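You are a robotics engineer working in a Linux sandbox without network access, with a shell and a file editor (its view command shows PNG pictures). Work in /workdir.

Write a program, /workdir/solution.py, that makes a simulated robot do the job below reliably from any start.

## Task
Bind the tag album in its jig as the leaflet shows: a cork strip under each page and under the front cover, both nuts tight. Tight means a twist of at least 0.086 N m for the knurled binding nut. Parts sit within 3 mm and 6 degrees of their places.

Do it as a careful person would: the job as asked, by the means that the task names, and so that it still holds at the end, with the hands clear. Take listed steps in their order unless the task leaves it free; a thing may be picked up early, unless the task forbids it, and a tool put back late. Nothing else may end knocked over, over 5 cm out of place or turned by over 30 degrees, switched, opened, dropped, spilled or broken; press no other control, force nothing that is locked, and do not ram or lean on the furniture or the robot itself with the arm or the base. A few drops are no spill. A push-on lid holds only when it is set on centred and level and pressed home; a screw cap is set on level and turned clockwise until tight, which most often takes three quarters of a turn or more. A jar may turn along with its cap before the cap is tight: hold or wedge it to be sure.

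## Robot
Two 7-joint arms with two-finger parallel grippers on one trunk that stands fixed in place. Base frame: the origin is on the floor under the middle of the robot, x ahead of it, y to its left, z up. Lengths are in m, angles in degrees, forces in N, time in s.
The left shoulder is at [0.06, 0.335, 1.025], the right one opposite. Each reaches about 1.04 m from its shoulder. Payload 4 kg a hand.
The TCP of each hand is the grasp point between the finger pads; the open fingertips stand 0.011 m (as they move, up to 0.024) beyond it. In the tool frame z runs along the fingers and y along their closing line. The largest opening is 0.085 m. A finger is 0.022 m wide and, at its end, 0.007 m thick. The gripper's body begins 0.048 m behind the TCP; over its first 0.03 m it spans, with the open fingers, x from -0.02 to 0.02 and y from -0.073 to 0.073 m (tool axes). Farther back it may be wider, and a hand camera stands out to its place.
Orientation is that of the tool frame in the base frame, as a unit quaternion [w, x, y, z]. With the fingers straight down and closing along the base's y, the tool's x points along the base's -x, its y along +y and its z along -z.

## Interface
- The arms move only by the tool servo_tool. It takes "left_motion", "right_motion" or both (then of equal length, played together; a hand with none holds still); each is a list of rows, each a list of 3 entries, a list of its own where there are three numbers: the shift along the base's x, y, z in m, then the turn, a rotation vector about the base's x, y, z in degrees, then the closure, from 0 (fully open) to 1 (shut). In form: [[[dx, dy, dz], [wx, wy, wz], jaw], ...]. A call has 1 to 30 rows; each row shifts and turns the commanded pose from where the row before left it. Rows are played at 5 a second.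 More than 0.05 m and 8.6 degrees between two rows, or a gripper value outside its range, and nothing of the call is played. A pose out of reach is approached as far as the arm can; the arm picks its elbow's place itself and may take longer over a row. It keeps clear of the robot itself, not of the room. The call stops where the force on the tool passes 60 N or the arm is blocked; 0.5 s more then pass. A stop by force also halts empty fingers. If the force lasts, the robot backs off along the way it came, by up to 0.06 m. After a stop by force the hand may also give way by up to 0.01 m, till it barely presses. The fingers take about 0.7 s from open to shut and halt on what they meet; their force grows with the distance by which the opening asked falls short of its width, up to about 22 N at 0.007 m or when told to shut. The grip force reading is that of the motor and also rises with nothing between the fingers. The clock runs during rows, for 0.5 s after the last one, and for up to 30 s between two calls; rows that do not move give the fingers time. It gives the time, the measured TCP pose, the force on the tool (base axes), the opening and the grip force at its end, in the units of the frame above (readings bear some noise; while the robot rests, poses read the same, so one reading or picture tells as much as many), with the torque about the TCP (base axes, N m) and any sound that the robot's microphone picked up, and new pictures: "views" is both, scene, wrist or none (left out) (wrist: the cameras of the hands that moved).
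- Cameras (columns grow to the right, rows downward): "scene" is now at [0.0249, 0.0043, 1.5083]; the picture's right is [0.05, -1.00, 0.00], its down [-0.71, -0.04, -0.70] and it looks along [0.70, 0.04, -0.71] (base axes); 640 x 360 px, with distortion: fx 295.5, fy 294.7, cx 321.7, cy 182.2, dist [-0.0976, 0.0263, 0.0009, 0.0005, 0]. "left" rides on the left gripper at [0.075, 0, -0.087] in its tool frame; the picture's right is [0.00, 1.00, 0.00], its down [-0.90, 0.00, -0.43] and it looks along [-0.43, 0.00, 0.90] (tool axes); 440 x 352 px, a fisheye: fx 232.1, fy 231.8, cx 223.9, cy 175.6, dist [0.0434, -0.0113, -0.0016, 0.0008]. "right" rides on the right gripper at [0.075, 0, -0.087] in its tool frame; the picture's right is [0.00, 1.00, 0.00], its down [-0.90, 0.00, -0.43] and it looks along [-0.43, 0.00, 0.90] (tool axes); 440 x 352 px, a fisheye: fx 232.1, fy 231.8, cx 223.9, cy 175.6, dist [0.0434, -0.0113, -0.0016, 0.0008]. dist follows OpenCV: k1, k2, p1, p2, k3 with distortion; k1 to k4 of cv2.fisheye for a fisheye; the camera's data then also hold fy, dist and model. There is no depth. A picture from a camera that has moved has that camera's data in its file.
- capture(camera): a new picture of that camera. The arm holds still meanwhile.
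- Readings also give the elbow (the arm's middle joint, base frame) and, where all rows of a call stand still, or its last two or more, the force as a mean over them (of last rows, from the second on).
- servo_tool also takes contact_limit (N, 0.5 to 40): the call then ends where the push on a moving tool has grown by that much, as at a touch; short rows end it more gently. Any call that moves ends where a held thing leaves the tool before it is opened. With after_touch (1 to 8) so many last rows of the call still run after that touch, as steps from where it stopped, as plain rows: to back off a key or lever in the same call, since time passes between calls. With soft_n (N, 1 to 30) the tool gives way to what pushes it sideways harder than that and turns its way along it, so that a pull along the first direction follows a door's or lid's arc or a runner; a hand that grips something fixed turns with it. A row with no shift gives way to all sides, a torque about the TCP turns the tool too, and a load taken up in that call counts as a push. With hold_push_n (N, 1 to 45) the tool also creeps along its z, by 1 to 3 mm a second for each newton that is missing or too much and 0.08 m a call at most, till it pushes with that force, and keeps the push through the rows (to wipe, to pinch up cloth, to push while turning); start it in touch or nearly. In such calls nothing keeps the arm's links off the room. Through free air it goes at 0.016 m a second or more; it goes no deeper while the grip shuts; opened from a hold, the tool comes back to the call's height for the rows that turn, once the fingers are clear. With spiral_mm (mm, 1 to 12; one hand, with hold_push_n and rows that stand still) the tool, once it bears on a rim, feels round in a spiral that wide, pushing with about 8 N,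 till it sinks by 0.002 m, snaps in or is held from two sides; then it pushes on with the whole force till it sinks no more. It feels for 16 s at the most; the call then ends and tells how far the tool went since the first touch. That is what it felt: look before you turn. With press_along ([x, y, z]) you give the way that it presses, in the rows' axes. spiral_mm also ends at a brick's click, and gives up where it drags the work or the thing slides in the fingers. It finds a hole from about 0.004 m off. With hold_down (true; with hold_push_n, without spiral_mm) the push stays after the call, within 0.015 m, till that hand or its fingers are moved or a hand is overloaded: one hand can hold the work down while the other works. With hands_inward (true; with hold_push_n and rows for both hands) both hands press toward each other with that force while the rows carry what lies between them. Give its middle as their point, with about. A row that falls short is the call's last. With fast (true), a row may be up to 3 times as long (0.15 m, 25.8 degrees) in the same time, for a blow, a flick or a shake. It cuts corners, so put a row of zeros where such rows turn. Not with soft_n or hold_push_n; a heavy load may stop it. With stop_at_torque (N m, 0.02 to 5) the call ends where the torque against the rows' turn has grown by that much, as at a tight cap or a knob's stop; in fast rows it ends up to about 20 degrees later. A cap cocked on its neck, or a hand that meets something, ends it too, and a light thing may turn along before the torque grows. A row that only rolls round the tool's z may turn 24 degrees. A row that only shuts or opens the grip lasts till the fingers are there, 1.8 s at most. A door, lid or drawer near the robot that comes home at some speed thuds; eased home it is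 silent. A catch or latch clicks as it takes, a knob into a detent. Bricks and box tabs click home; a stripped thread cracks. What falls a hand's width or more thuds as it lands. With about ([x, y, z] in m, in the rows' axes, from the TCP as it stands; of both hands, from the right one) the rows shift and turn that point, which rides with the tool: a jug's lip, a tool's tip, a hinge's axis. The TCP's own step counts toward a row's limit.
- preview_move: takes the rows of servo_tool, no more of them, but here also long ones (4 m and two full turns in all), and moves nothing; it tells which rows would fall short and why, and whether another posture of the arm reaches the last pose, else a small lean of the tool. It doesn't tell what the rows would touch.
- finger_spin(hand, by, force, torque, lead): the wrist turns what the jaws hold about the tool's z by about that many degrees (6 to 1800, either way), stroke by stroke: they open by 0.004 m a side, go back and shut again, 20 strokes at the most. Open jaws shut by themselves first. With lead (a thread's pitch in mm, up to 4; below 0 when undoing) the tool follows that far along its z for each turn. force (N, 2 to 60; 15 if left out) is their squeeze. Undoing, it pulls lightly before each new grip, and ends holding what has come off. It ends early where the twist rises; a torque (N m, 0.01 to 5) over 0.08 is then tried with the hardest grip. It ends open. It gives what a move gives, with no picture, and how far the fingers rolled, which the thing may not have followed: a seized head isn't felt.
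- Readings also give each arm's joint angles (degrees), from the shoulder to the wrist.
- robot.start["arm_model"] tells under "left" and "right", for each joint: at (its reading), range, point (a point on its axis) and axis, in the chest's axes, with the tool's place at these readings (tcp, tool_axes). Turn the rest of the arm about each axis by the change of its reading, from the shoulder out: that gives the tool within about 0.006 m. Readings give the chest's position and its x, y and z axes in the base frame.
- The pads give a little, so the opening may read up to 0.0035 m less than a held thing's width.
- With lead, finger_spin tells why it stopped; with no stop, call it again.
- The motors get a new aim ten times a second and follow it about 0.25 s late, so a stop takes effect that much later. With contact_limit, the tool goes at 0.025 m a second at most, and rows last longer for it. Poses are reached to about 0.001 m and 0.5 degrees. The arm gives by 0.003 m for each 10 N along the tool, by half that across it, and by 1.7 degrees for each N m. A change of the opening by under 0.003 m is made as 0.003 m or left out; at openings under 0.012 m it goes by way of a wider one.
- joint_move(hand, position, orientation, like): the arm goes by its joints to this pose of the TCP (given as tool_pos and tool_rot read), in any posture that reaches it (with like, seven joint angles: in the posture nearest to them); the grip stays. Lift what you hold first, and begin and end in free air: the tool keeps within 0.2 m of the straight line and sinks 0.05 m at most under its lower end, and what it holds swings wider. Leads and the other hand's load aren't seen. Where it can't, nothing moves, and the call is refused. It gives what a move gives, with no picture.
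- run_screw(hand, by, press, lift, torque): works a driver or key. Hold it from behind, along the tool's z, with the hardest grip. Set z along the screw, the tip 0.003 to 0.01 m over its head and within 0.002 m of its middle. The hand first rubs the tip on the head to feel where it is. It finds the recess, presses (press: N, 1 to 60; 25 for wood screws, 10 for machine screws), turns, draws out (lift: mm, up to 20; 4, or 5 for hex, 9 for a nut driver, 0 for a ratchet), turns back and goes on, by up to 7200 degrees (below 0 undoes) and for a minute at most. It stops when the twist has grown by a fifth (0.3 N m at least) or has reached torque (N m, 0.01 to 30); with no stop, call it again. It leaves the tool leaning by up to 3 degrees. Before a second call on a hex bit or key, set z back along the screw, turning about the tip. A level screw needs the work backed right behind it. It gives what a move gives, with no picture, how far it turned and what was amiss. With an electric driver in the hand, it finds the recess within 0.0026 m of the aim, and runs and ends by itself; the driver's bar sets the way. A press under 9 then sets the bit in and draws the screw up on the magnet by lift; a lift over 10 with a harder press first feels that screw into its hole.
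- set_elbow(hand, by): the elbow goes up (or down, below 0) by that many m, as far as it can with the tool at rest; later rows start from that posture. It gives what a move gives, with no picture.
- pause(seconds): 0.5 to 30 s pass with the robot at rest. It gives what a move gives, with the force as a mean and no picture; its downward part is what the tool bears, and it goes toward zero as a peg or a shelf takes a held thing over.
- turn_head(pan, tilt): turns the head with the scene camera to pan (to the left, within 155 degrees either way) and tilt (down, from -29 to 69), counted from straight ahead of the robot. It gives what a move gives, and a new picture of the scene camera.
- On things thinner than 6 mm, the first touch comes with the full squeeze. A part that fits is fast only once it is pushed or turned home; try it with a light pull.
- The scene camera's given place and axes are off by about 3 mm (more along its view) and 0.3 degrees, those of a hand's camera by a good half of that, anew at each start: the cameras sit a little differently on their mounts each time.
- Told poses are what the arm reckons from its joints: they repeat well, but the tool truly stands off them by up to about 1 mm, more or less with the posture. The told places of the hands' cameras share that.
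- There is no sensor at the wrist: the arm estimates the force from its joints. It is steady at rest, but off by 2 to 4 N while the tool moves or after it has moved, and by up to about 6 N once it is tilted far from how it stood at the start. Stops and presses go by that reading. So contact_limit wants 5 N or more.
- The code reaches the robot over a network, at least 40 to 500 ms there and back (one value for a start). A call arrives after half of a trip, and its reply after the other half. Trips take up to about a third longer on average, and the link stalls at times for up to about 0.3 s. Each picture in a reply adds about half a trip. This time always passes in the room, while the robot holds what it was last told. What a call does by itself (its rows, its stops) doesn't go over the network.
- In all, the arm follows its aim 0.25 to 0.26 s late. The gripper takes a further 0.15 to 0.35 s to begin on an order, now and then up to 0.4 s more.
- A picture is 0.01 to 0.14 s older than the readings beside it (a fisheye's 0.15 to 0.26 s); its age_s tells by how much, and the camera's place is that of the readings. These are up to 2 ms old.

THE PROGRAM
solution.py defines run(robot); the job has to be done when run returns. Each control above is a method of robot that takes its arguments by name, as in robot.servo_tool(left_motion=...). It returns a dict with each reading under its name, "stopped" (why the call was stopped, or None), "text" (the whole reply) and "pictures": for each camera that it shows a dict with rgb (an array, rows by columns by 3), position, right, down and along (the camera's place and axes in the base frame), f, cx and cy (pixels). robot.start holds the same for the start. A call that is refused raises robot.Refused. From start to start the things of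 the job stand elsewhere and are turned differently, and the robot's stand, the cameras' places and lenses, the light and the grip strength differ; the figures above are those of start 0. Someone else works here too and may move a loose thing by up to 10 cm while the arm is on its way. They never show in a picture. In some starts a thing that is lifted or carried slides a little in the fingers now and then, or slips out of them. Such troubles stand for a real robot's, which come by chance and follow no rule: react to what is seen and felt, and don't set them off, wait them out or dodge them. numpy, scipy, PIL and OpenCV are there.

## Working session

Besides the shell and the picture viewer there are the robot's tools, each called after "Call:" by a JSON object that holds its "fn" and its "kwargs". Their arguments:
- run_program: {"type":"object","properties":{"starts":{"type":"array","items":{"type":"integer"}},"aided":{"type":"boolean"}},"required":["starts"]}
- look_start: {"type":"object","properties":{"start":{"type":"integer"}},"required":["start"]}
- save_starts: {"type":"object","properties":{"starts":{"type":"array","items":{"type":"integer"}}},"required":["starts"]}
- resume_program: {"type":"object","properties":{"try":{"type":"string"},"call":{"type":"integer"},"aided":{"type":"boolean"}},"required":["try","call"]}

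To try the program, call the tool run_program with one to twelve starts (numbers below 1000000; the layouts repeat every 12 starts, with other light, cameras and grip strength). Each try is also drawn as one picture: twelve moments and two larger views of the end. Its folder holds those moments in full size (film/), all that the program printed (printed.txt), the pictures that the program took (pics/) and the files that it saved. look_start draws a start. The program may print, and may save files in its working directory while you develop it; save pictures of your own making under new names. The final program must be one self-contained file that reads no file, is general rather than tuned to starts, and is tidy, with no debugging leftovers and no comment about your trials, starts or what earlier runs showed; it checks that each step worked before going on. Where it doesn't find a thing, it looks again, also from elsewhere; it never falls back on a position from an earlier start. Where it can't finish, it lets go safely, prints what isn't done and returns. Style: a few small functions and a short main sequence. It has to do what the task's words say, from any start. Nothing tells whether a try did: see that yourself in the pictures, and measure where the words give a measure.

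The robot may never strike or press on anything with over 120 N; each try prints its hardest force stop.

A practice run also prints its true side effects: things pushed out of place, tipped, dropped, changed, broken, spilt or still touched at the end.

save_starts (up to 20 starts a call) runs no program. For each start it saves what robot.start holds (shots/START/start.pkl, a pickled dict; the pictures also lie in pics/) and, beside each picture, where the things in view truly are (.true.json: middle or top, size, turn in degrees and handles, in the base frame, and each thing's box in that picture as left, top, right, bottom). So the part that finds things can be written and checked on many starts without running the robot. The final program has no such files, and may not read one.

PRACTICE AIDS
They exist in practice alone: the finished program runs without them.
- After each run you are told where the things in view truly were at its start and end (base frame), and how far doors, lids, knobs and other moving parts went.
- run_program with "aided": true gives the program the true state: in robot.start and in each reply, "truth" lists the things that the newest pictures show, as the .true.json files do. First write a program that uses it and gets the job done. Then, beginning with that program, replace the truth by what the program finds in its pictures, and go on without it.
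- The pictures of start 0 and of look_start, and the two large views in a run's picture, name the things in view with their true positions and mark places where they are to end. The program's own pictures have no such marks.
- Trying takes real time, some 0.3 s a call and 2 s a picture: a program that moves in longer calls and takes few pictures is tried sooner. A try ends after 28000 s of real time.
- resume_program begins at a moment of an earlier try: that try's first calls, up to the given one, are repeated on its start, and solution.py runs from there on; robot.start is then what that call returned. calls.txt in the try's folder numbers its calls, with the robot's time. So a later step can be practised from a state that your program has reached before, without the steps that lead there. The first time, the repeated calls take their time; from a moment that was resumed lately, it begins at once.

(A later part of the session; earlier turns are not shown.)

View /workdir/pics/sheet.png

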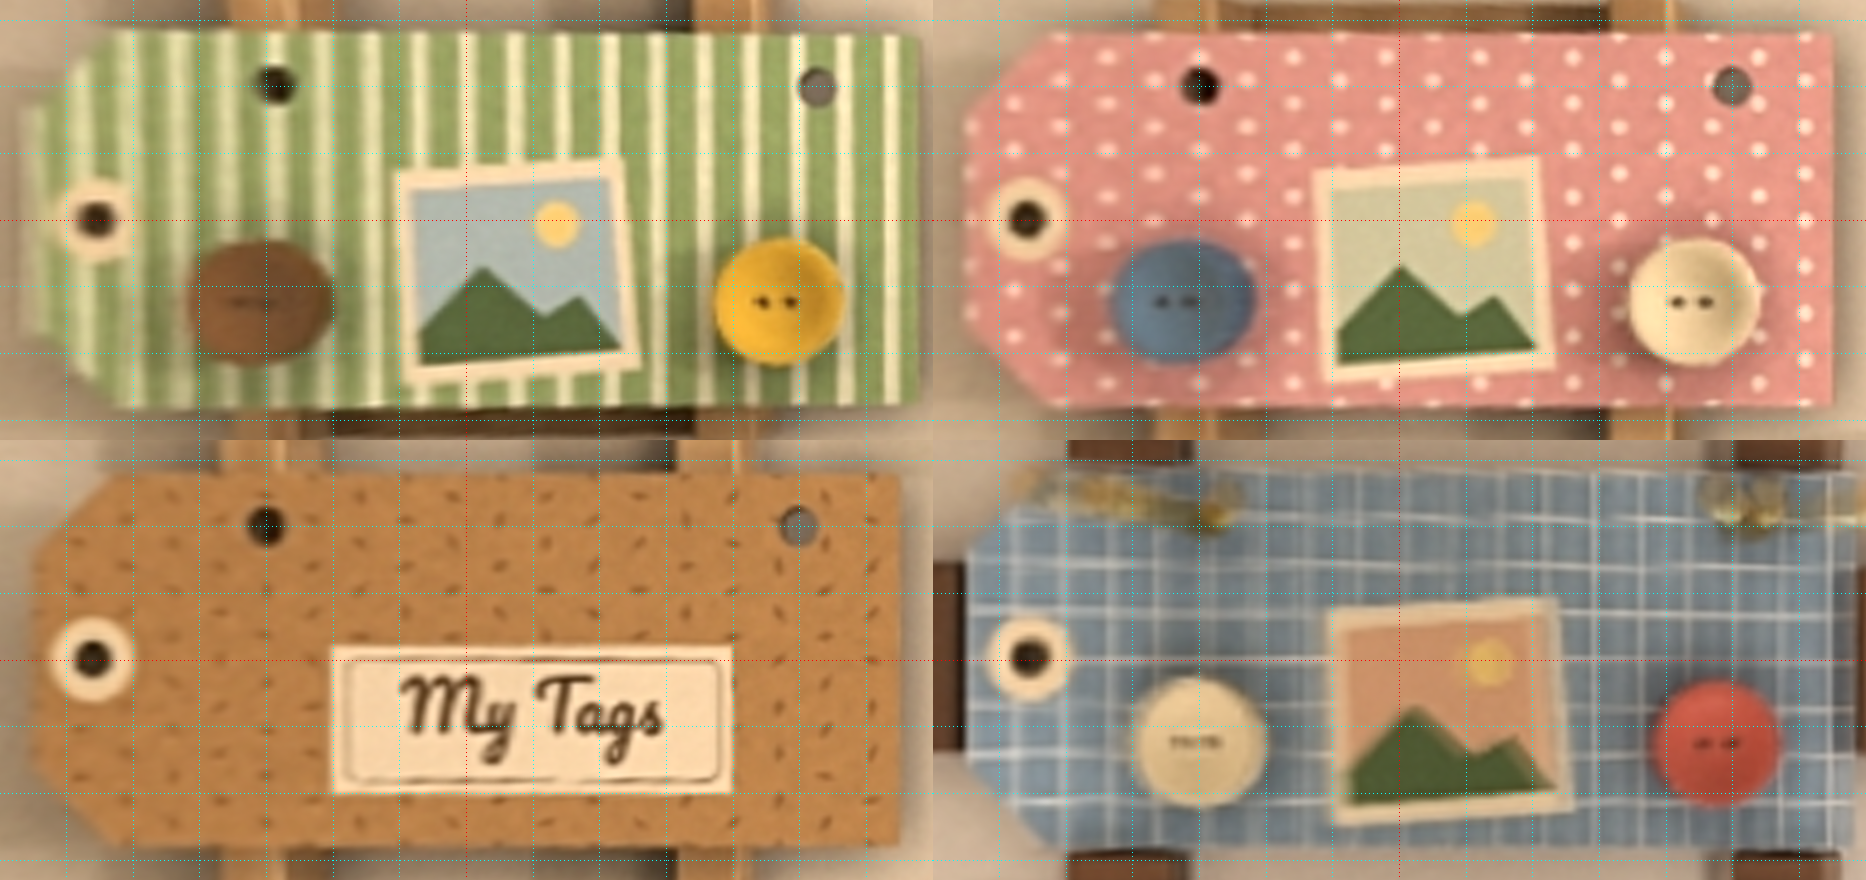

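```bash
cd /workdir; ls; ls dev runs; cat dev/base.py; cat dev/geo.py
```

```text
dev
pics
runs
shots
solution.py
start0
dev:
base.py
colstat.py
explore1.py
explore2.py
explore3.py
explore4.py
explore5.py
explore6.py
explore7.py
geo.py
sheet.py
tex.py
v0.py

runs:
002_start1
003_start0
004_start0
005_start0
005_start1
005_start10
005_start11
005_start2
005_start3
005_start4
005_start5
005_start6
005_start7
005_start8
005_start9
006_start8
007_start8
008_start8
009_start8
import numpy as np, cv2, pickle
from scipy.spatial.transform import Rotation as Rot

DOWN = Rot.from_quat([0, 1, 0, 0])

def rot_of(q):
    return Rot.from_quat([q[1], q[2], q[3], q[0]])

def down(yaw=0.0, fwd=0.0, side=0.0):
    """fwd: fingertips lean out along +x; side: fingertips lean along +y"""
    return Rot.from_rotvec([side, -fwd, 0], degrees=True) * Rot.from_euler('z', yaw, degrees=True) * DOWN

def brief(h, r, tag=''):
    print(tag, 'pos', r[h + '_tool_pos'], 'rot', r[h + '_tool_rot'], 'F', r[h + '_ft_force'], 'M', r[h + '_moment'], 'gap', r[h + '_finger_gap'], 'gf', r[h + '_grip_force'], 'J', r[h + '_joint angles'], 'stop', (r['stopped'] or '')[:60], 't', r['clock'], [(k, r[k]) for k in r if 'sound' in k or 'reach' in k or 'heard' in k])

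class Bot:
    def __init__(s, robot):
        s.r = robot; s.last = robot.start
        s.jaw = {h: float(np.clip(1 - s.last[h + '_finger_gap'] / 0.085, 0, 1)) for h in ('left', 'right')}
        s.log = []
    def pos(s, h): return np.array(s.last[h + '_tool_pos'], float)
    def rot(s, h): return rot_of(s.last[h + '_tool_rot'])
    def call(s, name, **kw):
        r = getattr(s.r, name)(**kw)
        s.last = {**s.last, **r}
        return r
    def move(s, h, p=None, R=None, jaw=None, step=0.04, ang=7.5, still=0, **kw):
        p = s.pos(h) if p is None else np.array(p, float)
        R = s.rot(h) if R is None else R
        if jaw is not None: s.jaw[h] = jaw
        d = p - s.pos(h); w = (R * s.rot(h).inv()).as_rotvec(degrees=True)
        n = int(max(1, np.ceil(np.linalg.norm(d) / step), np.ceil(np.linalg.norm(w) / ang)))
        rows = [[list(map(float, d / n)), list(map(float, w / n)), s.jaw[h]]] * n + [[[0, 0, 0], [0, 0, 0], s.jaw[h]]] * still
        for i in range(0, len(rows), 30):
            r = s.call('servo_tool', **{h + '_motion': rows[i:i + 30]}, **kw)
            if r['stopped']: print('stopped:', r['stopped']); break
        return r
    def snap(s, cam, tag=''):
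        r = s.r.capture(camera=cam)
        p = r['pictures'][cam]
        s.log.append(dict(tag=tag, cam=cam, pic=p, truth=r.get('truth'), state={k: v for k, v in s.last.items() if k not in ('pictures', 'arm_model', 'text')}))
        return p
    def save(s):
        pickle.dump(s.log, open('log.pkl', 'wb'))
def thing(truth, name):
    return [t for t in truth if t['name'] == name]

SIDE = {'left': 1, 'right': -1}
def tip(gap):
    return float(np.interp(gap, [0, .0125, .0203, .0343, .0554, .0683, .085], [.0235, .0238, .0234, .0226, .0194, .0163, .0107]))
def jaw_of(gap): return float(np.clip(1 - gap / 0.085, 0, 1))
def quat(R):
    x, y, z, w = R.as_quat(); return [float(w), float(x), float(y), float(z)]
def home(b, h):
    s = SIDE[h]
    r = b.call('joint_move', hand=h, position=[0.45, s * 0.33, 1.03], orientation=quat(down(s * 90)), like=[-10, 15, -10, 90, 3, 75, 85])
    brief(h, r, 'home')
def grip(b, h, gap):
    b.jaw[h] = jaw_of(gap)
    return b.call('servo_tool', **{h + '_motion': [[[0, 0, 0], [0, 0, 0], b.jaw[h]]]})
def go(b, h, p, R=None, n=2, **kw):
    r = b.move(h, p, R, **kw)
    R = R if R is not None else b.rot(h)
    for i in range(n):
        if np.linalg.norm(b.pos(h) - p) < 0.0003 and (R * b.rot(h).inv()).magnitude() < 0.003: break
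        r = b.move(h, p, R)
    return r
def tr(b, name, cam='scene'):
    t = b.r.capture(camera=cam)['truth']
    return [(x['centre'], x['yaw'], x['tilt']) for x in t if x['name'] == name]
import numpy as np, cv2
def project(pic, P):
    P=np.asarray(P,float); d=P-pic['position']
    x,y,z=d@pic['right'],d@pic['down'],d@pic['along']
    k=pic['dist']
    if pic['model']=='fisheye':
        r=np.hypot(x,y)+1e-12; t=np.arctan2(r,z); t2=t*t
        s=t*(1+t2*(k[0]+t2*(k[1]+t2*(k[2]+t2*k[3]))))/r
        u,v=x*s,y*s
    else:
        a,b=x/z,y/z; r2=a*a+b*b; g=1+r2*(k[0]+r2*(k[1]+r2*k[4]))
        u=a*g+2*k[2]*a*b+k[3]*(r2+2*a*a); v=b*g+k[2]*(r2+2*b*b)+2*k[3]*a*b
    return np.stack([pic['f']*u+pic['cx'],pic['fy']*v+pic['cy']],-1)
def ortho(pic,c,yaw,size,res,z=None):
    # image: columns along local +u (yaw), rows along local -v ; as seen from above
    w,h=int(round(size[0]/res)),int(round(size[1]/res))
    u=(np.arange(w)-(w-1)/2)*res; v=-(np.arange(h)-(h-1)/2)*res
    U,V=np.meshgrid(u,v); a=np.radians(yaw)
    P=np.stack([c[0]+U*np.cos(a)-V*np.sin(a),c[1]+U*np.sin(a)+V*np.cos(a),np.full_like(U,c[2])],-1)
    uv=project(pic,P).astype(np.float32)
    return cv2.remap(pic['rgb'],uv[...,0],uv[...,1],cv2.INTER_CUBIC)
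def grid(im,res,step=0.01):
    im=im.copy(); h,w=im.shape[:2]
    for k in range(-30,31):
        x=int(round((w-1)/2+k*step/res)); y=int(round((h-1)/2+k*step/res))
        col=(255,0,0) if k==0 else (0,255,255)
        if 0<=x<w: im[::4,x]=col
        if 0<=y<h: im[y,::4]=col
    return im
def slab(pic,c,ex,ey,size,res):
    w,h=int(round(size[0]/res)),int(round(size[1]/res))
    u=(np.arange(w)-(w-1)/2)*res; v=-(np.arange(h)-(h-1)/2)*res
    U,V=np.meshgrid(u,v)
    P=np.array(c)+U[...,None]*np.array(ex)+V[...,None]*np.array(ey)
    uv=project(pic,P).astype(np.float32)
    return cv2.remap(pic['rgb'],uv[...,0],uv[...,1],cv2.INTER_CUBIC)
def side(pic,c,size,res):
    d=np.array(c)-pic['position']; ex=np.array([d[1],-d[0],0]); ex/=np.linalg.norm(ex)
    return slab(pic,c,ex,[0,0,1],size,res)
```

```bash
cd /workdir; cat dev/v0.py; cat dev/explore5.py | head -120; cat dev/sheet.py
```

```text
import numpy as np, cv2
from scipy.spatial.transform import Rotation as Rot
from scipy.optimize import least_squares
from scipy.ndimage import gaussian_filter1d
from geo import project
MM=1e-3
def pose(x,y,z,yaw=0):
    T=np.eye(4); T[:3,:3]=Rot.from_euler('z',yaw,degrees=True).as_matrix(); T[:3,3]=x,y,z; return T
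def apply(T,P): return P@T[:3,:3].T+T[:3,3]
def poly_edges(pts,step=1.5,trim=1.5):
    P,N=[],[]
    pts=np.array(pts,float)
    for a,b in zip(pts,np.roll(pts,-1,0)):
        L=np.linalg.norm(b-a); t=(b-a)/L
        for s in np.linspace(trim,L-trim,max(2,int(L/step))): P.append([*(a+t*s),0]); N.append([t[1],-t[0],0])
    return np.array(P)*MM,np.array(N)
def circ_edges(x,y,r,n=20):
    a=np.arange(n)*2*np.pi/n; N=np.stack([np.cos(a),np.sin(a),0*a],1)
    return (N*r+[x,y,0])*MM,N
def join(*e): return np.vstack([x[0] for x in e]),np.vstack([x[1] for x in e])
def sample(pic,img,P):
    uv=project(pic,P).astype(np.float32); return cv2.remap(img,uv[...,0],uv[...,1],cv2.INTER_CUBIC)
def find_edges(pic,W,Nw,d):
    img=np.sqrt(pic['rgb'].astype(np.float32))
    s=np.arange(-d-0.001,d+0.001,0.0001)
    prof=sample(pic,img,W[:,None]+s[None,:,None]*Nw[:,None])
    g=np.linalg.norm(gaussian_filter1d(prof,2.5,axis=1,order=1),axis=2)
    k=np.argmax(g*(np.abs(s)<=d)*np.exp(-0.5*(s/d)**2*0.5),1)
    return s[k],g[np.arange(len(k)),k]
def moved(T,v):
    D=np.eye(4); D[:3,:3]=Rot.from_rotvec(v[3:],degrees=True).as_matrix(); D[:3,3]=v[:3]*MM; return T@D
def fit(pic,edges,T,ds=(3,1.5,1,0.8),rowmax=208):
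    P,N=edges
    for d in ds:
        W=apply(T,P); Nw=N@T[:3,:3].T
        uv=project(pic,W); ok=(uv[:,1]<rowmax)|(np.abs(uv[:,0]-224)<45)
        s,g=find_edges(pic,W,Nw,d*MM)
        q=project(pic,W+s[:,None]*Nw)
        t=project(pic,W+np.cross(T[:3,2],Nw)*1e-4)-uv; m=np.stack([t[:,1],-t[:,0]],1); m/=np.linalg.norm(m,axis=1)[:,None]
        f=lambda v:np.r_[((project(pic,apply(moved(T,v),P))-q)*m).sum(1)[ok],v[3:5]/0.3]
        r=least_squares(f,np.zeros(6),loss='cauchy',f_scale=0.5)
        T=moved(T,r.x)
    return T,np.mean(np.abs(r.fun)<0.7)
TAG=[(65,28),(-53,28),(-65,16),(-65,-16),(-53,-28),(65,-28)]
def near(lst, p):
    return min(lst, key=lambda t: np.hypot(t[0][0] - p[0], t[0][1] - p[1]))
def run(robot):
    b = Bot(robot)
    jig = np.array([0.664, -0.011])
    parts = [('right', 'cork strip', (0.715, -0.172), 38), ('left', 'green page', (0.741, 0.318), 180),
             ('right', 'cork strip', (0.742, -0.207), 38), ('left', 'pink page', (0.742, 0.148), 180),
             ('right', 'cork strip', (0.77, -0.243), 38), ('left', 'brown front cover', (0.742, 0.233), 180)]
    top = 0.820
    for h, name, c, yaw in parts:
        strip = name == 'cork strip'
        w, th = (0.015, 0.005) if strip else (0.056, 0.003)
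        below = 0.0 if strip else 0.002
        tyaw = yaw + 180
        if h == 'right': tyaw = yaw - 180
        R = down(tyaw)
        u = np.array([np.cos(np.radians(tyaw)), np.sin(np.radians(tyaw))])
        c = np.array(c)
        if h == 'left': R = down(yaw - 180 + 2)
        if h == 'left': R = down(0.0)
        b.move(h, [*(c - [0.03, 0]), 0.875], R, jaw=jaw_of(w + 0.014), ang=8)
        b.snap(h, name + ' view')
        go(b, h, [*c, 0.85], R)
        b.snap(h, name + ' above')
        zg = 0.810 - below + tip(w)
        r = go(b, h, [*c, zg], R); brief(h, r, 'at ' + name)
        r = grip(b, h, w - 0.008); brief(h, r, 'grip')
        b.snap(h, name + ' gripped')
        b.move(h, [*c, zg + 0.02], R, step=0.01)
        b.snap(h, name + ' lifted')
        dst = jig + ([0.02, -0.01] if strip else [0, 0])
        R2 = down(SIDE[h] * 90)
        dz = zg - 0.810
        b.move(h, [*(0.6 * c + 0.4 * dst - [0.03, 0]), 0.858 + dz], R, ang=8)
        r = go(b, h, [*dst, 0.856 + dz], R2, ang=8); brief(h, r, 'hover')
        b.snap(h, name + ' hover'); print([x for x in b.log[-1]['truth'] if x['name'] == name and x['centre'][2] > 0.85])
        r = b.move(h, [*dst, 0.846 + dz], R2, step=0.002, contact_limit=6); brief(h, r, 'on')
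        b.snap(h, name + ' on')
        r = b.move(h, [*dst, top + 0.001 + dz], R2, step=0.003, contact_limit=6); brief(h, r, 'down')
        b.snap(h, name + ' down')
        r = grip(b, h, w + 0.012)
        r = b.move(h, [*dst, 0.885], R2, step=0.02)
        b.snap(h, name + ' after'); print([(x['centre'], x['yaw'], x['tilt']) for x in b.log[-1]['truth'] if x['name'] in (name, 'binding jig', 'blue back cover') and abs(x['centre'][1]) < 0.05])
        b.move(h, [0.58, SIDE[h] * 0.25, 0.92], R2)
        top += th
    b.save()
    print('.' * 1500)
import pickle, sys, cv2, numpy as np
def sheet(ims, out, cols=3, scale=1.0):
    ims=[cv2.resize(i,None,fx=scale,fy=scale,interpolation=cv2.INTER_CUBIC) for i in ims]
    h=max(i.shape[0] for i in ims); w=max(i.shape[1] for i in ims)
    rows=(len(ims)+cols-1)//cols
    S=np.zeros((rows*h,cols*w,3),np.uint8)
    for k,i in enumerate(ims): S[k//cols*h:k//cols*h+i.shape[0],k%cols*w:k%cols*w+i.shape[1]]=i
    cv2.imwrite(out,S[...,::-1])
if __name__=='__main__':
    L=pickle.load(open(sys.argv[1]+'/log.pkl','rb'))
    idx=eval(sys.argv[2]); 
    sheet([L[i]['pic']['rgb'] for i in idx],'/workdir/pics/sheet.png',int(sys.argv[3]),float(sys.argv[4]))
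```

```bash
cd /workdir; cat dev/explore4.py; echo ------; cat dev/explore6.py; echo -----; cat dev/explore3.py; python3 dev/sheet.py runs/005_start8 "[1,2,3,4,5,6]" 3 1.2; cat shots/8/pics/*scene*.true.json | head -60
```

```text
def run(robot):
    b = Bot(robot)
    home(b, 'right'); home(b, 'left')
    for h, src, dst in (('left', (0.664, -0.001), (0.648, 0.19)), ('right', (0.667, -0.053), (0.648, -0.135))):
        R = down(SIDE[h] * 90) if h == 'left' else down(-90)
        R = down(180 * 1.0) if h == 'left' else down(-179)
        b.move(h, [src[0] - 0.03, src[1], 0.88], R, jaw=jaw_of(0.034), ang=8)
        b.snap(h, 'nut view')
        go(b, h, [*src, 0.845], R)
        b.snap(h, 'nut above')
        r = go(b, h, [*src, 0.804 + tip(0.02)], R); brief(h, r, 'at nut')
        b.snap(h, 'nut between')
        r = grip(b, h, 0.0); brief(h, r, 'grip')
        b.snap(h, 'nut gripped')
        b.move(h, [*src, 0.85], R)
        b.snap(h, 'nut held')
        b.move(h, [*dst, 0.85], R)
        r = go(b, h, [*dst, 0.8045 + tip(0.02)], R); brief(h, r, 'at park')
        r = grip(b, h, 0.034)
        b.move(h, [*dst, 0.88], R)
        b.snap(h, 'nut parked')
        b.move(h, [0.5, SIDE[h] * 0.3, 0.98], down(SIDE[h] * 90), ang=8)
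    h = 'left'
    R = down(90, 0, -37)
    z = R.apply([0, 0, 1])
    tipp = np.array([0.775, 0.01 + 0.06, 0.811]); p = tipp - z * tip(0.072)
    r = b.move(h, p - z * 0.06, R, jaw=0); brief(h, r, 'pre jig')
    b.snap(h, 'pre jig')
    r = go(b, h, p, R, step=0.01); brief(h, r, 'at jig')
    r = grip(b, h, 0.0); brief(h, r, 'grip jig')
    b.snap(h, 'jig gripped')
    r = go(b, h, p + [-0.11, -0.02, 0], R, step=0.008); brief(h, r, 'pulled')
    r = grip(b, h, 0.085)
    r = b.move(h, b.pos(h) - z * 0.06, R); brief(h, r, 'away')
    for h in ('left', 'right'):
        s = SIDE[h]
        for dx, dy, zz, gap in ((0.0, 0.03, 0.90, 0.085), (0.0, 0.0, 0.885, 0.085), (0.02, -0.01, 0.885, 0.016), (0.0, -0.0, 0.88, 0.056)):
            r = go(b, h, [0.665 + dx, -0.01 + dy * (s if dy > 0 else 1), zz], down(s * 90), jaw=jaw_of(gap)); brief(h, r, 'look')
            b.snap(h, 'posts')
        print(tr(b, 'binding jig', h), tr(b, 'blue back cover', h))
        b.move(h, [0.5, s * 0.3, 0.98], down(s * 90))
    b.save()
    print('.' * 1500)
------
def show(b, h):
    t = b.r.capture(camera=h)['truth']
    print([(x['name'][:9], x['centre'], x['yaw'], x['tilt'], {k: v for k, v in x.items() if k not in ('name', 'centre', 'yaw', 'tilt', 'size', 'foot_top_z')}) for x in t if x['name'] in ('knurled binding nut', 'binding jig', 'brown front cover')])
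def run(robot):
    b = Bot(robot)
    for h, src, dst in (('left', (0.648, 0.19), (0.684, 0.020)), ('right', (0.648, -0.135), (0.684, -0.060))):
        R = down(SIDE[h] * 90)
        b.move(h, [*src, 0.88], R, jaw=jaw_of(0.034), ang=8)
        go(b, h, [*src, 0.845], R)
        r = go(b, h, [*src, 0.804 + tip(0.02)], R); brief(h, r, 'at nut')
        r = grip(b, h, 0.0); brief(h, r, 'grip')
        dz = b.pos(h)[2] - 0.8
        b.move(h, [*src, 0.858 + dz], R)
        r = go(b, h, [*dst, 0.856 + dz], R); brief(h, r, 'hover')
        b.snap(h, 'nut hover'); show(b, h)
        r = b.move(h, [*dst, 0.842 + dz], R, step=0.001, contact_limit=5); brief(h, r, 'on'); print('nut bottom', b.pos(h)[2] - dz)
        b.snap(h, 'nut on'); show(b, h)
        for i in range(4):
            r = b.call('finger_spin', hand=h, by=720, force=15, torque=0.12, lead=0.8); brief(h, r, 'spin')
            print([l for l in r['text'].split('\n') if not l.startswith(('left_', 'right_', 'chest', 'head', 'clock'))])
            b.jaw[h] = jaw_of(r[h + '_finger_gap'])
            b.snap(h, 'nut spun'); show(b, h)
        grip(b, h, 0.034)
        b.move(h, b.pos(h) + [0, 0, 0.02])
        b.move(h, [0.58, SIDE[h] * 0.25, 0.92])
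    b.save()
    print('.' * 1500)
-----
def run(robot):
    b = Bot(robot)
    b.move('right', [0.45, -0.33, 1.03], down(-90))
    b.move('left', [0.45, 0.33, 1.03], down(90))
    b.snap('scene', 'scene')
    for h, s in (('left', 1), ('right', -1)):
        for y in (0.27, 0.04):
            r = b.move(h, [0.62, s * y, 1.0], down(180, 15), ang=8); brief(h, r)
            b.snap(h, 'survey')
        r = b.move(h, [0.60, s * 0.1, 1.0], down(s * 90, 10), ang=8); brief(h, r)
        b.snap(h, 'survey90')
        r = b.move(h, [0.5, s * 0.33, 1.03], down(s * 90), ang=8)
    b.save()
{"time_s": 0.0, "things": [{"name": "cork strip", "centre": [0.715, -0.172, 0.812], "size": [0.104, 0.015, 0.005], "yaw": 38.0, "tilt": 0, "foot_top_z": [0.81, 0.815], "box": [375, 185, 401, 206]}, {"name": "green page", "centre": [0.741, 0.318, 0.814], "size": [0.13, 0.056, 0.008], "yaw": -180.0, "tilt": 0, "foot_top_z": [0.81, 0.818], "box": [226, 171, 252, 198]}, {"name": "cork strip", "centre": [0.742, -0.207, 0.812], "size": [0.104, 0.015, 0.005], "yaw": 38.0, "tilt": 0, "foot_top_z": [0.81, 0.815], "box": [385, 180, 410, 200]}, {"name": "pink page", "centre": [0.742, 0.148, 0.814], "size": [0.13, 0.056, 0.008], "yaw": -180.0, "tilt": 0, "foot_top_z": [0.81, 0.818], "box": [279, 182, 299, 200]}, {"name": "cork strip", "centre": [0.77, -0.243, 0.812], "size": [0.104, 0.015, 0.005], "yaw": 38.0, "tilt": 0, "foot_top_z": [0.81, 0.815], "box": [394, 174, 420, 194]}, {"name": "brown front cover", "centre": [0.742, 0.233, 0.811], "size": [0.13, 0.056, 0.003], "yaw": -180.0, "tilt": 0, "foot_top_z": [0.81, 0.813], "box": [253, 171, 273, 199]}, {"name": "knurled binding nut", "centre": [0.664, -0.001, 0.806], "size": [0.02, 0.02, 0.013], "yaw": 61.0, "tilt": 0, "foot_top_z": [0.8, 0.813], "box": [331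, 202, 337, 208]}, {"name": "knurled binding nut", "centre": [0.667, -0.053, 0.806], "size": [0.02, 0.02, 0.013], "yaw": -16.0, "tilt": 0, "foot_top_z": [0.8, 0.813], "box": [348, 202, 354, 209]}, {"name": "blue back cover", "centre": [0.775, 0.01, 0.835], "size": [0.13, 0.056, 0.035], "yaw": -90.0, "tilt": 0, "foot_top_z": [0.817, 0.852], "box": [314, 168, 351, 186]}, {"name": "page rest", "centre": [0.742, 0.233, 0.805], "size": [0.24, 0.08, 0.01], "yaw": -90.0, "tilt": 0, "foot_top_z": [0.8, 0.81], "box": [227, 176, 301, 197]}, {"name": "binding jig", "centre": [0.775, 0.01, 0.811], "size": [0.16, 0.072, 0.023], "yaw": -90.0, "tilt": 0, "foot_top_z": [0.8, 0.822], "box": [307, 171, 356, 190]}]}
```

View /workdir/pics/sheet.png

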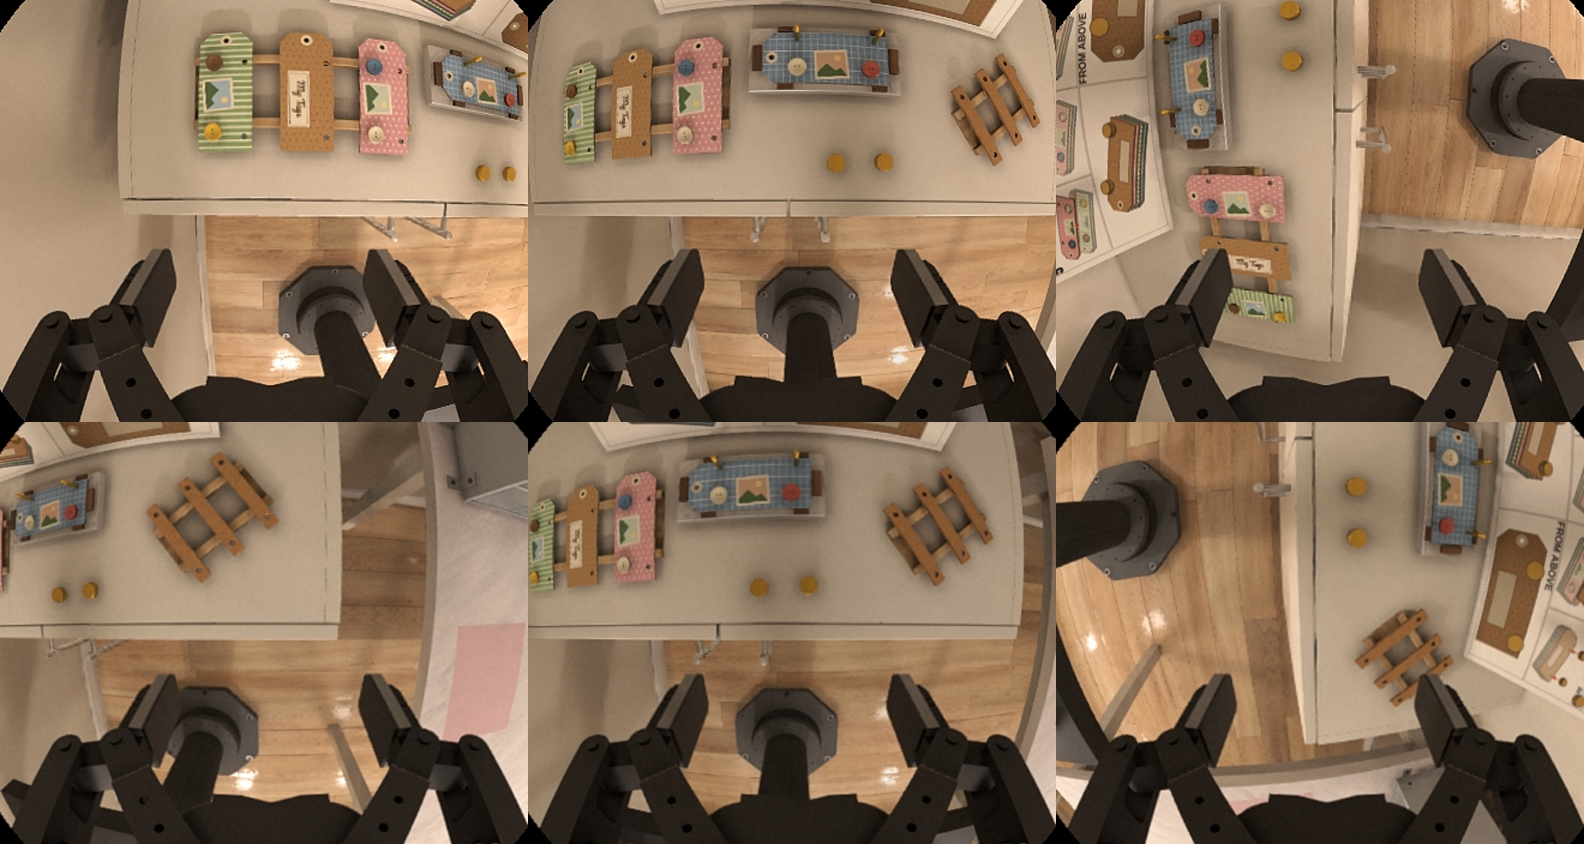

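View /workdir/start0/pics/000_scene.png

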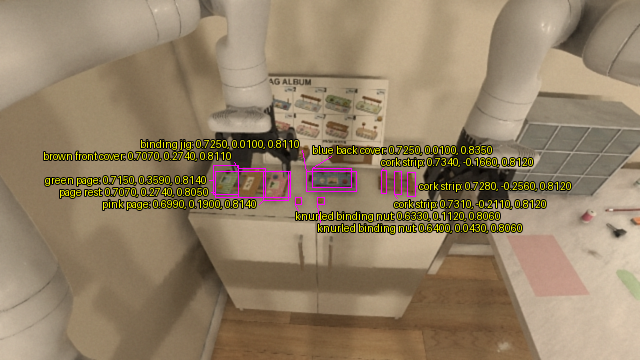

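```bash
cd /workdir; cat > dev/layouts.py <<'E'
import json,glob
for s in range(12):
    T={}
    for f in glob.glob(f'shots/{s}/pics/*.true.json'):
        for t in json.load(open(f))['things']:
            T[(t['name'],tuple(t['centre']))]=t
    out={}
    for (n,c),t in sorted(T.items()):
        out.setdefault(n,[]).append((c[0],c[1],t['yaw']))
    print(s,{k[:10]:v for k,v in out.items() if k not in('blue back cover',)})
E
python3 dev/layouts.py; python3 - <<'E'
import pickle
for s in range(12):
    d=pickle.load(open(f'/workdir/shots/{s}/start.pkl','rb'))
    print(s,d['left_tool_pos'],d['right_tool_pos'],d['left_joint angles'],d['right_joint angles'],d['chest position'])
print(d.keys())
print(d['arm_model']['left'])
E
```

```text
0 {'binding ji': [(0.725, 0.01, -90.0)], 'brown fron': [(0.707, 0.274, 175.0)], 'cork strip': [(0.728, -0.256, -3.0), (0.731, -0.211, -3.0), (0.734, -0.166, -3.0)], 'green page': [(0.715, 0.359, 175.0)], 'knurled bi': [(0.633, 0.112, -16.0), (0.64, 0.043, -64.0)], 'page rest': [(0.707, 0.274, -95.0)], 'pink page': [(0.699, 0.19, 175.0)]}
1 {'brown fron': [(0.657, 0.294, -180.0)], 'cork strip': [(0.669, -0.138, 26.0), (0.689, -0.178, 26.0), (0.708, -0.219, 26.0)], 'green page': [(0.656, 0.379, -180.0)], 'knurled bi': [(0.639, 0.026, 30.0), (0.65, 0.084, -114.0)], 'pink page': [(0.657, 0.209, -180.0)], 'strip rest': [(0.689, -0.178, -64.0)]}
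0 [0.4369, 0.1426, 1.1223] [0.3988, -0.2301, 1.1089] [2.8, 17.7, -33.9, 74.4, 9.7, 90.8, 144.7] [-40.8, 17.9, -76.6, 87.8, 17.6, 88.0, 144.2] [-0.0001, 0.0, 1.0248]
1 [0.371, 0.063, 1.1285] [0.4449, -0.3128, 1.0781] [25.9, 14.2, -19.8, 75.8, 4.8, 90.7, 134.9] [126.6, -39.9, 80.2, 90.6, 39.3, 95.8, 135.2] [-0.0001, 0.0003, 1.0247]
2 [0.4414, 0.1273, 1.0874] [0.4863, -0.3604, 1.0732] [6.0, 19.3, -31.9, 78.4, 10.1, 85.1, 142.8] [39.7, 24.7, 67.9, 84.0, -23.1, 86.6, -152.4] [0.0, -0.0001, 1.0248]
3 [0.4463, 0.1127, 1.1328] [0.3985, -0.2305, 1.123] [13.8, 19.7, -24.0, 68.3, 7.9, 93.6, 143.9] [-42.5, 24.2, -87.8, 85.3, 24.3, 93.4, 136.3] [-0.0001, 0.0001, 1.0247]
4 [0.4561, 0.0554, 1.1525] [0.3525, -0.2949, 1.158] [24.9, 25.4, -18.4, 55.5, 7.9, 100.2, 139.8] [109.2, -27.9, 63.6, 90.0, 25.4, 102.0, 137.2] [0.0001, 0.0001, 1.025]
5 [0.4421, 0.1252, 1.1257] [0.4428, -0.3147, 1.0926] [8.3, 19.0, -29.7, 71.5, 9.3, 91.9, 143.7] [-49.8, 33.1, -89.2, 85.6, 33.1, 93.2, 142.8] [0.0001, 0.0, 1.0247]
6 [0.3714, 0.0595, 1.1324] [0.3872, -0.2481, 1.1264] [33.6, 13.9, -9.9, 74.8, 2.4, 91.5, 136.9] [-49.4, 22.6, -91.0, 86.9, 22.6, 93.2, 139.6] [0.0001, 0.0, 1.0248]
7 [0.3711, 0.0617, 1.1586] [0.4457, -0.3111, 1.0939] [30.1, 14.2, -14.7, 69.8, 3.6, 96.3, 136.0] [-48.2, 28.9, -82.3, 84.9, 28.7, 90.7, 147.4] [0.0, 0.0001, 1.0247]
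8 [0.4517, 0.0855, 1.0652] [0.4061, -0.2141, 1.1182] [18.1, 22.5, -21.1, 76.4, 8.0, 82.5, 141.3] [-35.1, 19.8, -75.3, 84.2, 19.2, 90.5, 141.0] [0.0001, 0.0001, 1.0248]
9 [0.451, 0.0883, 1.124] [0.4023, -0.2234, 1.0949] [20.1, 21.4, -18.6, 66.8, 6.7, 92.7, 142.9] [-40.4, 27.6, -88.9, 89.2, 27.7, 90.1, 131.7] [0.0, 0.0, 1.0247]
10 [0.4523, 0.0827, 1.1201] [0.3748, -0.2666, 1.1392] [19.2, 22.3, -21.3, 66.5, 8.0, 92.5, 141.4] [120.0, -29.0, 70.8, 90.0, 27.7, 99.2, 132.9] [0.0001, 0.0, 1.0248]
11 [0.4592, 0.0223, 1.1454] [0.4633, -0.3661, 1.0915] [35.6, 27.7, -3.8, 51.9, 1.8, 100.4, 141.4] [45.0, 22.5, 74.6, 85.3, -21.7, 88.5, -151.0] [-0.0002, 0.0, 1.0248]
dict_keys(['stopped', 'text', 'clock', 'left_tool_pos', 'left_tool_rot', 'left_ft_force', 'left_moment', 'left_finger_gap', 'left_grip_force', 'left_joint angles', 'left_elbow', 'right_tool_pos', 'right_tool_rot', 'right_ft_force', 'right_moment', 'right_finger_gap', 'right_grip_force', 'right_joint angles', 'right_elbow', 'chest position', 'chest axes', 'head pan, tilt', 'pictures', 'arm_model'])
{'at': [35.58, 27.65, -3.8, 51.9, 1.77, 100.42, 141.38], 'range': [[-175.0, 175.0], [-126.0, 126.0], [-175.0, 175.0], [2.0, 145.0], [-175.0, 175.0], [-117.0, 117.0], [-175.0, 175.0]], 'point': [[0.06, 0.33, -0.1284], [0.0631, 0.3344, 0.0], [0.1463, 0.2827, 0.1863], [0.2217, 0.221, 0.3729], [0.3778, 0.0881, 0.411], [0.459, 0.0229, 0.4303], [0.459, 0.0226, 0.2629]], 'axis': [[0.0, 0.0, -1.0], [0.5818, 0.8133, 0.0], [0.3775, -0.27, 0.8858], [0.6283, 0.7773, -0.0308], [0.7682, -0.6138, 0.1821], [0.6242, 0.7812, -0.0004], [0.0007, -0.0011, -1.0]], 'slides': [False, False, False, False, False, False, False], 'tcp': [0.4591, 0.0225, 0.1208], 'tool_axes': [[-1.0, 0.0002, -0.0007], [0.0002, 1.0, -0.0011], [0.0007, -0.0011, -1.0]]}Traceback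 (most recent call last):
  File "/workdir/dev/layouts.py", line 9, in <module>
    out.setdefault(n,[]).append((c[0],c[1],t['yaw']))
                                           ~^^^^^^^
KeyError: 'yaw'
```

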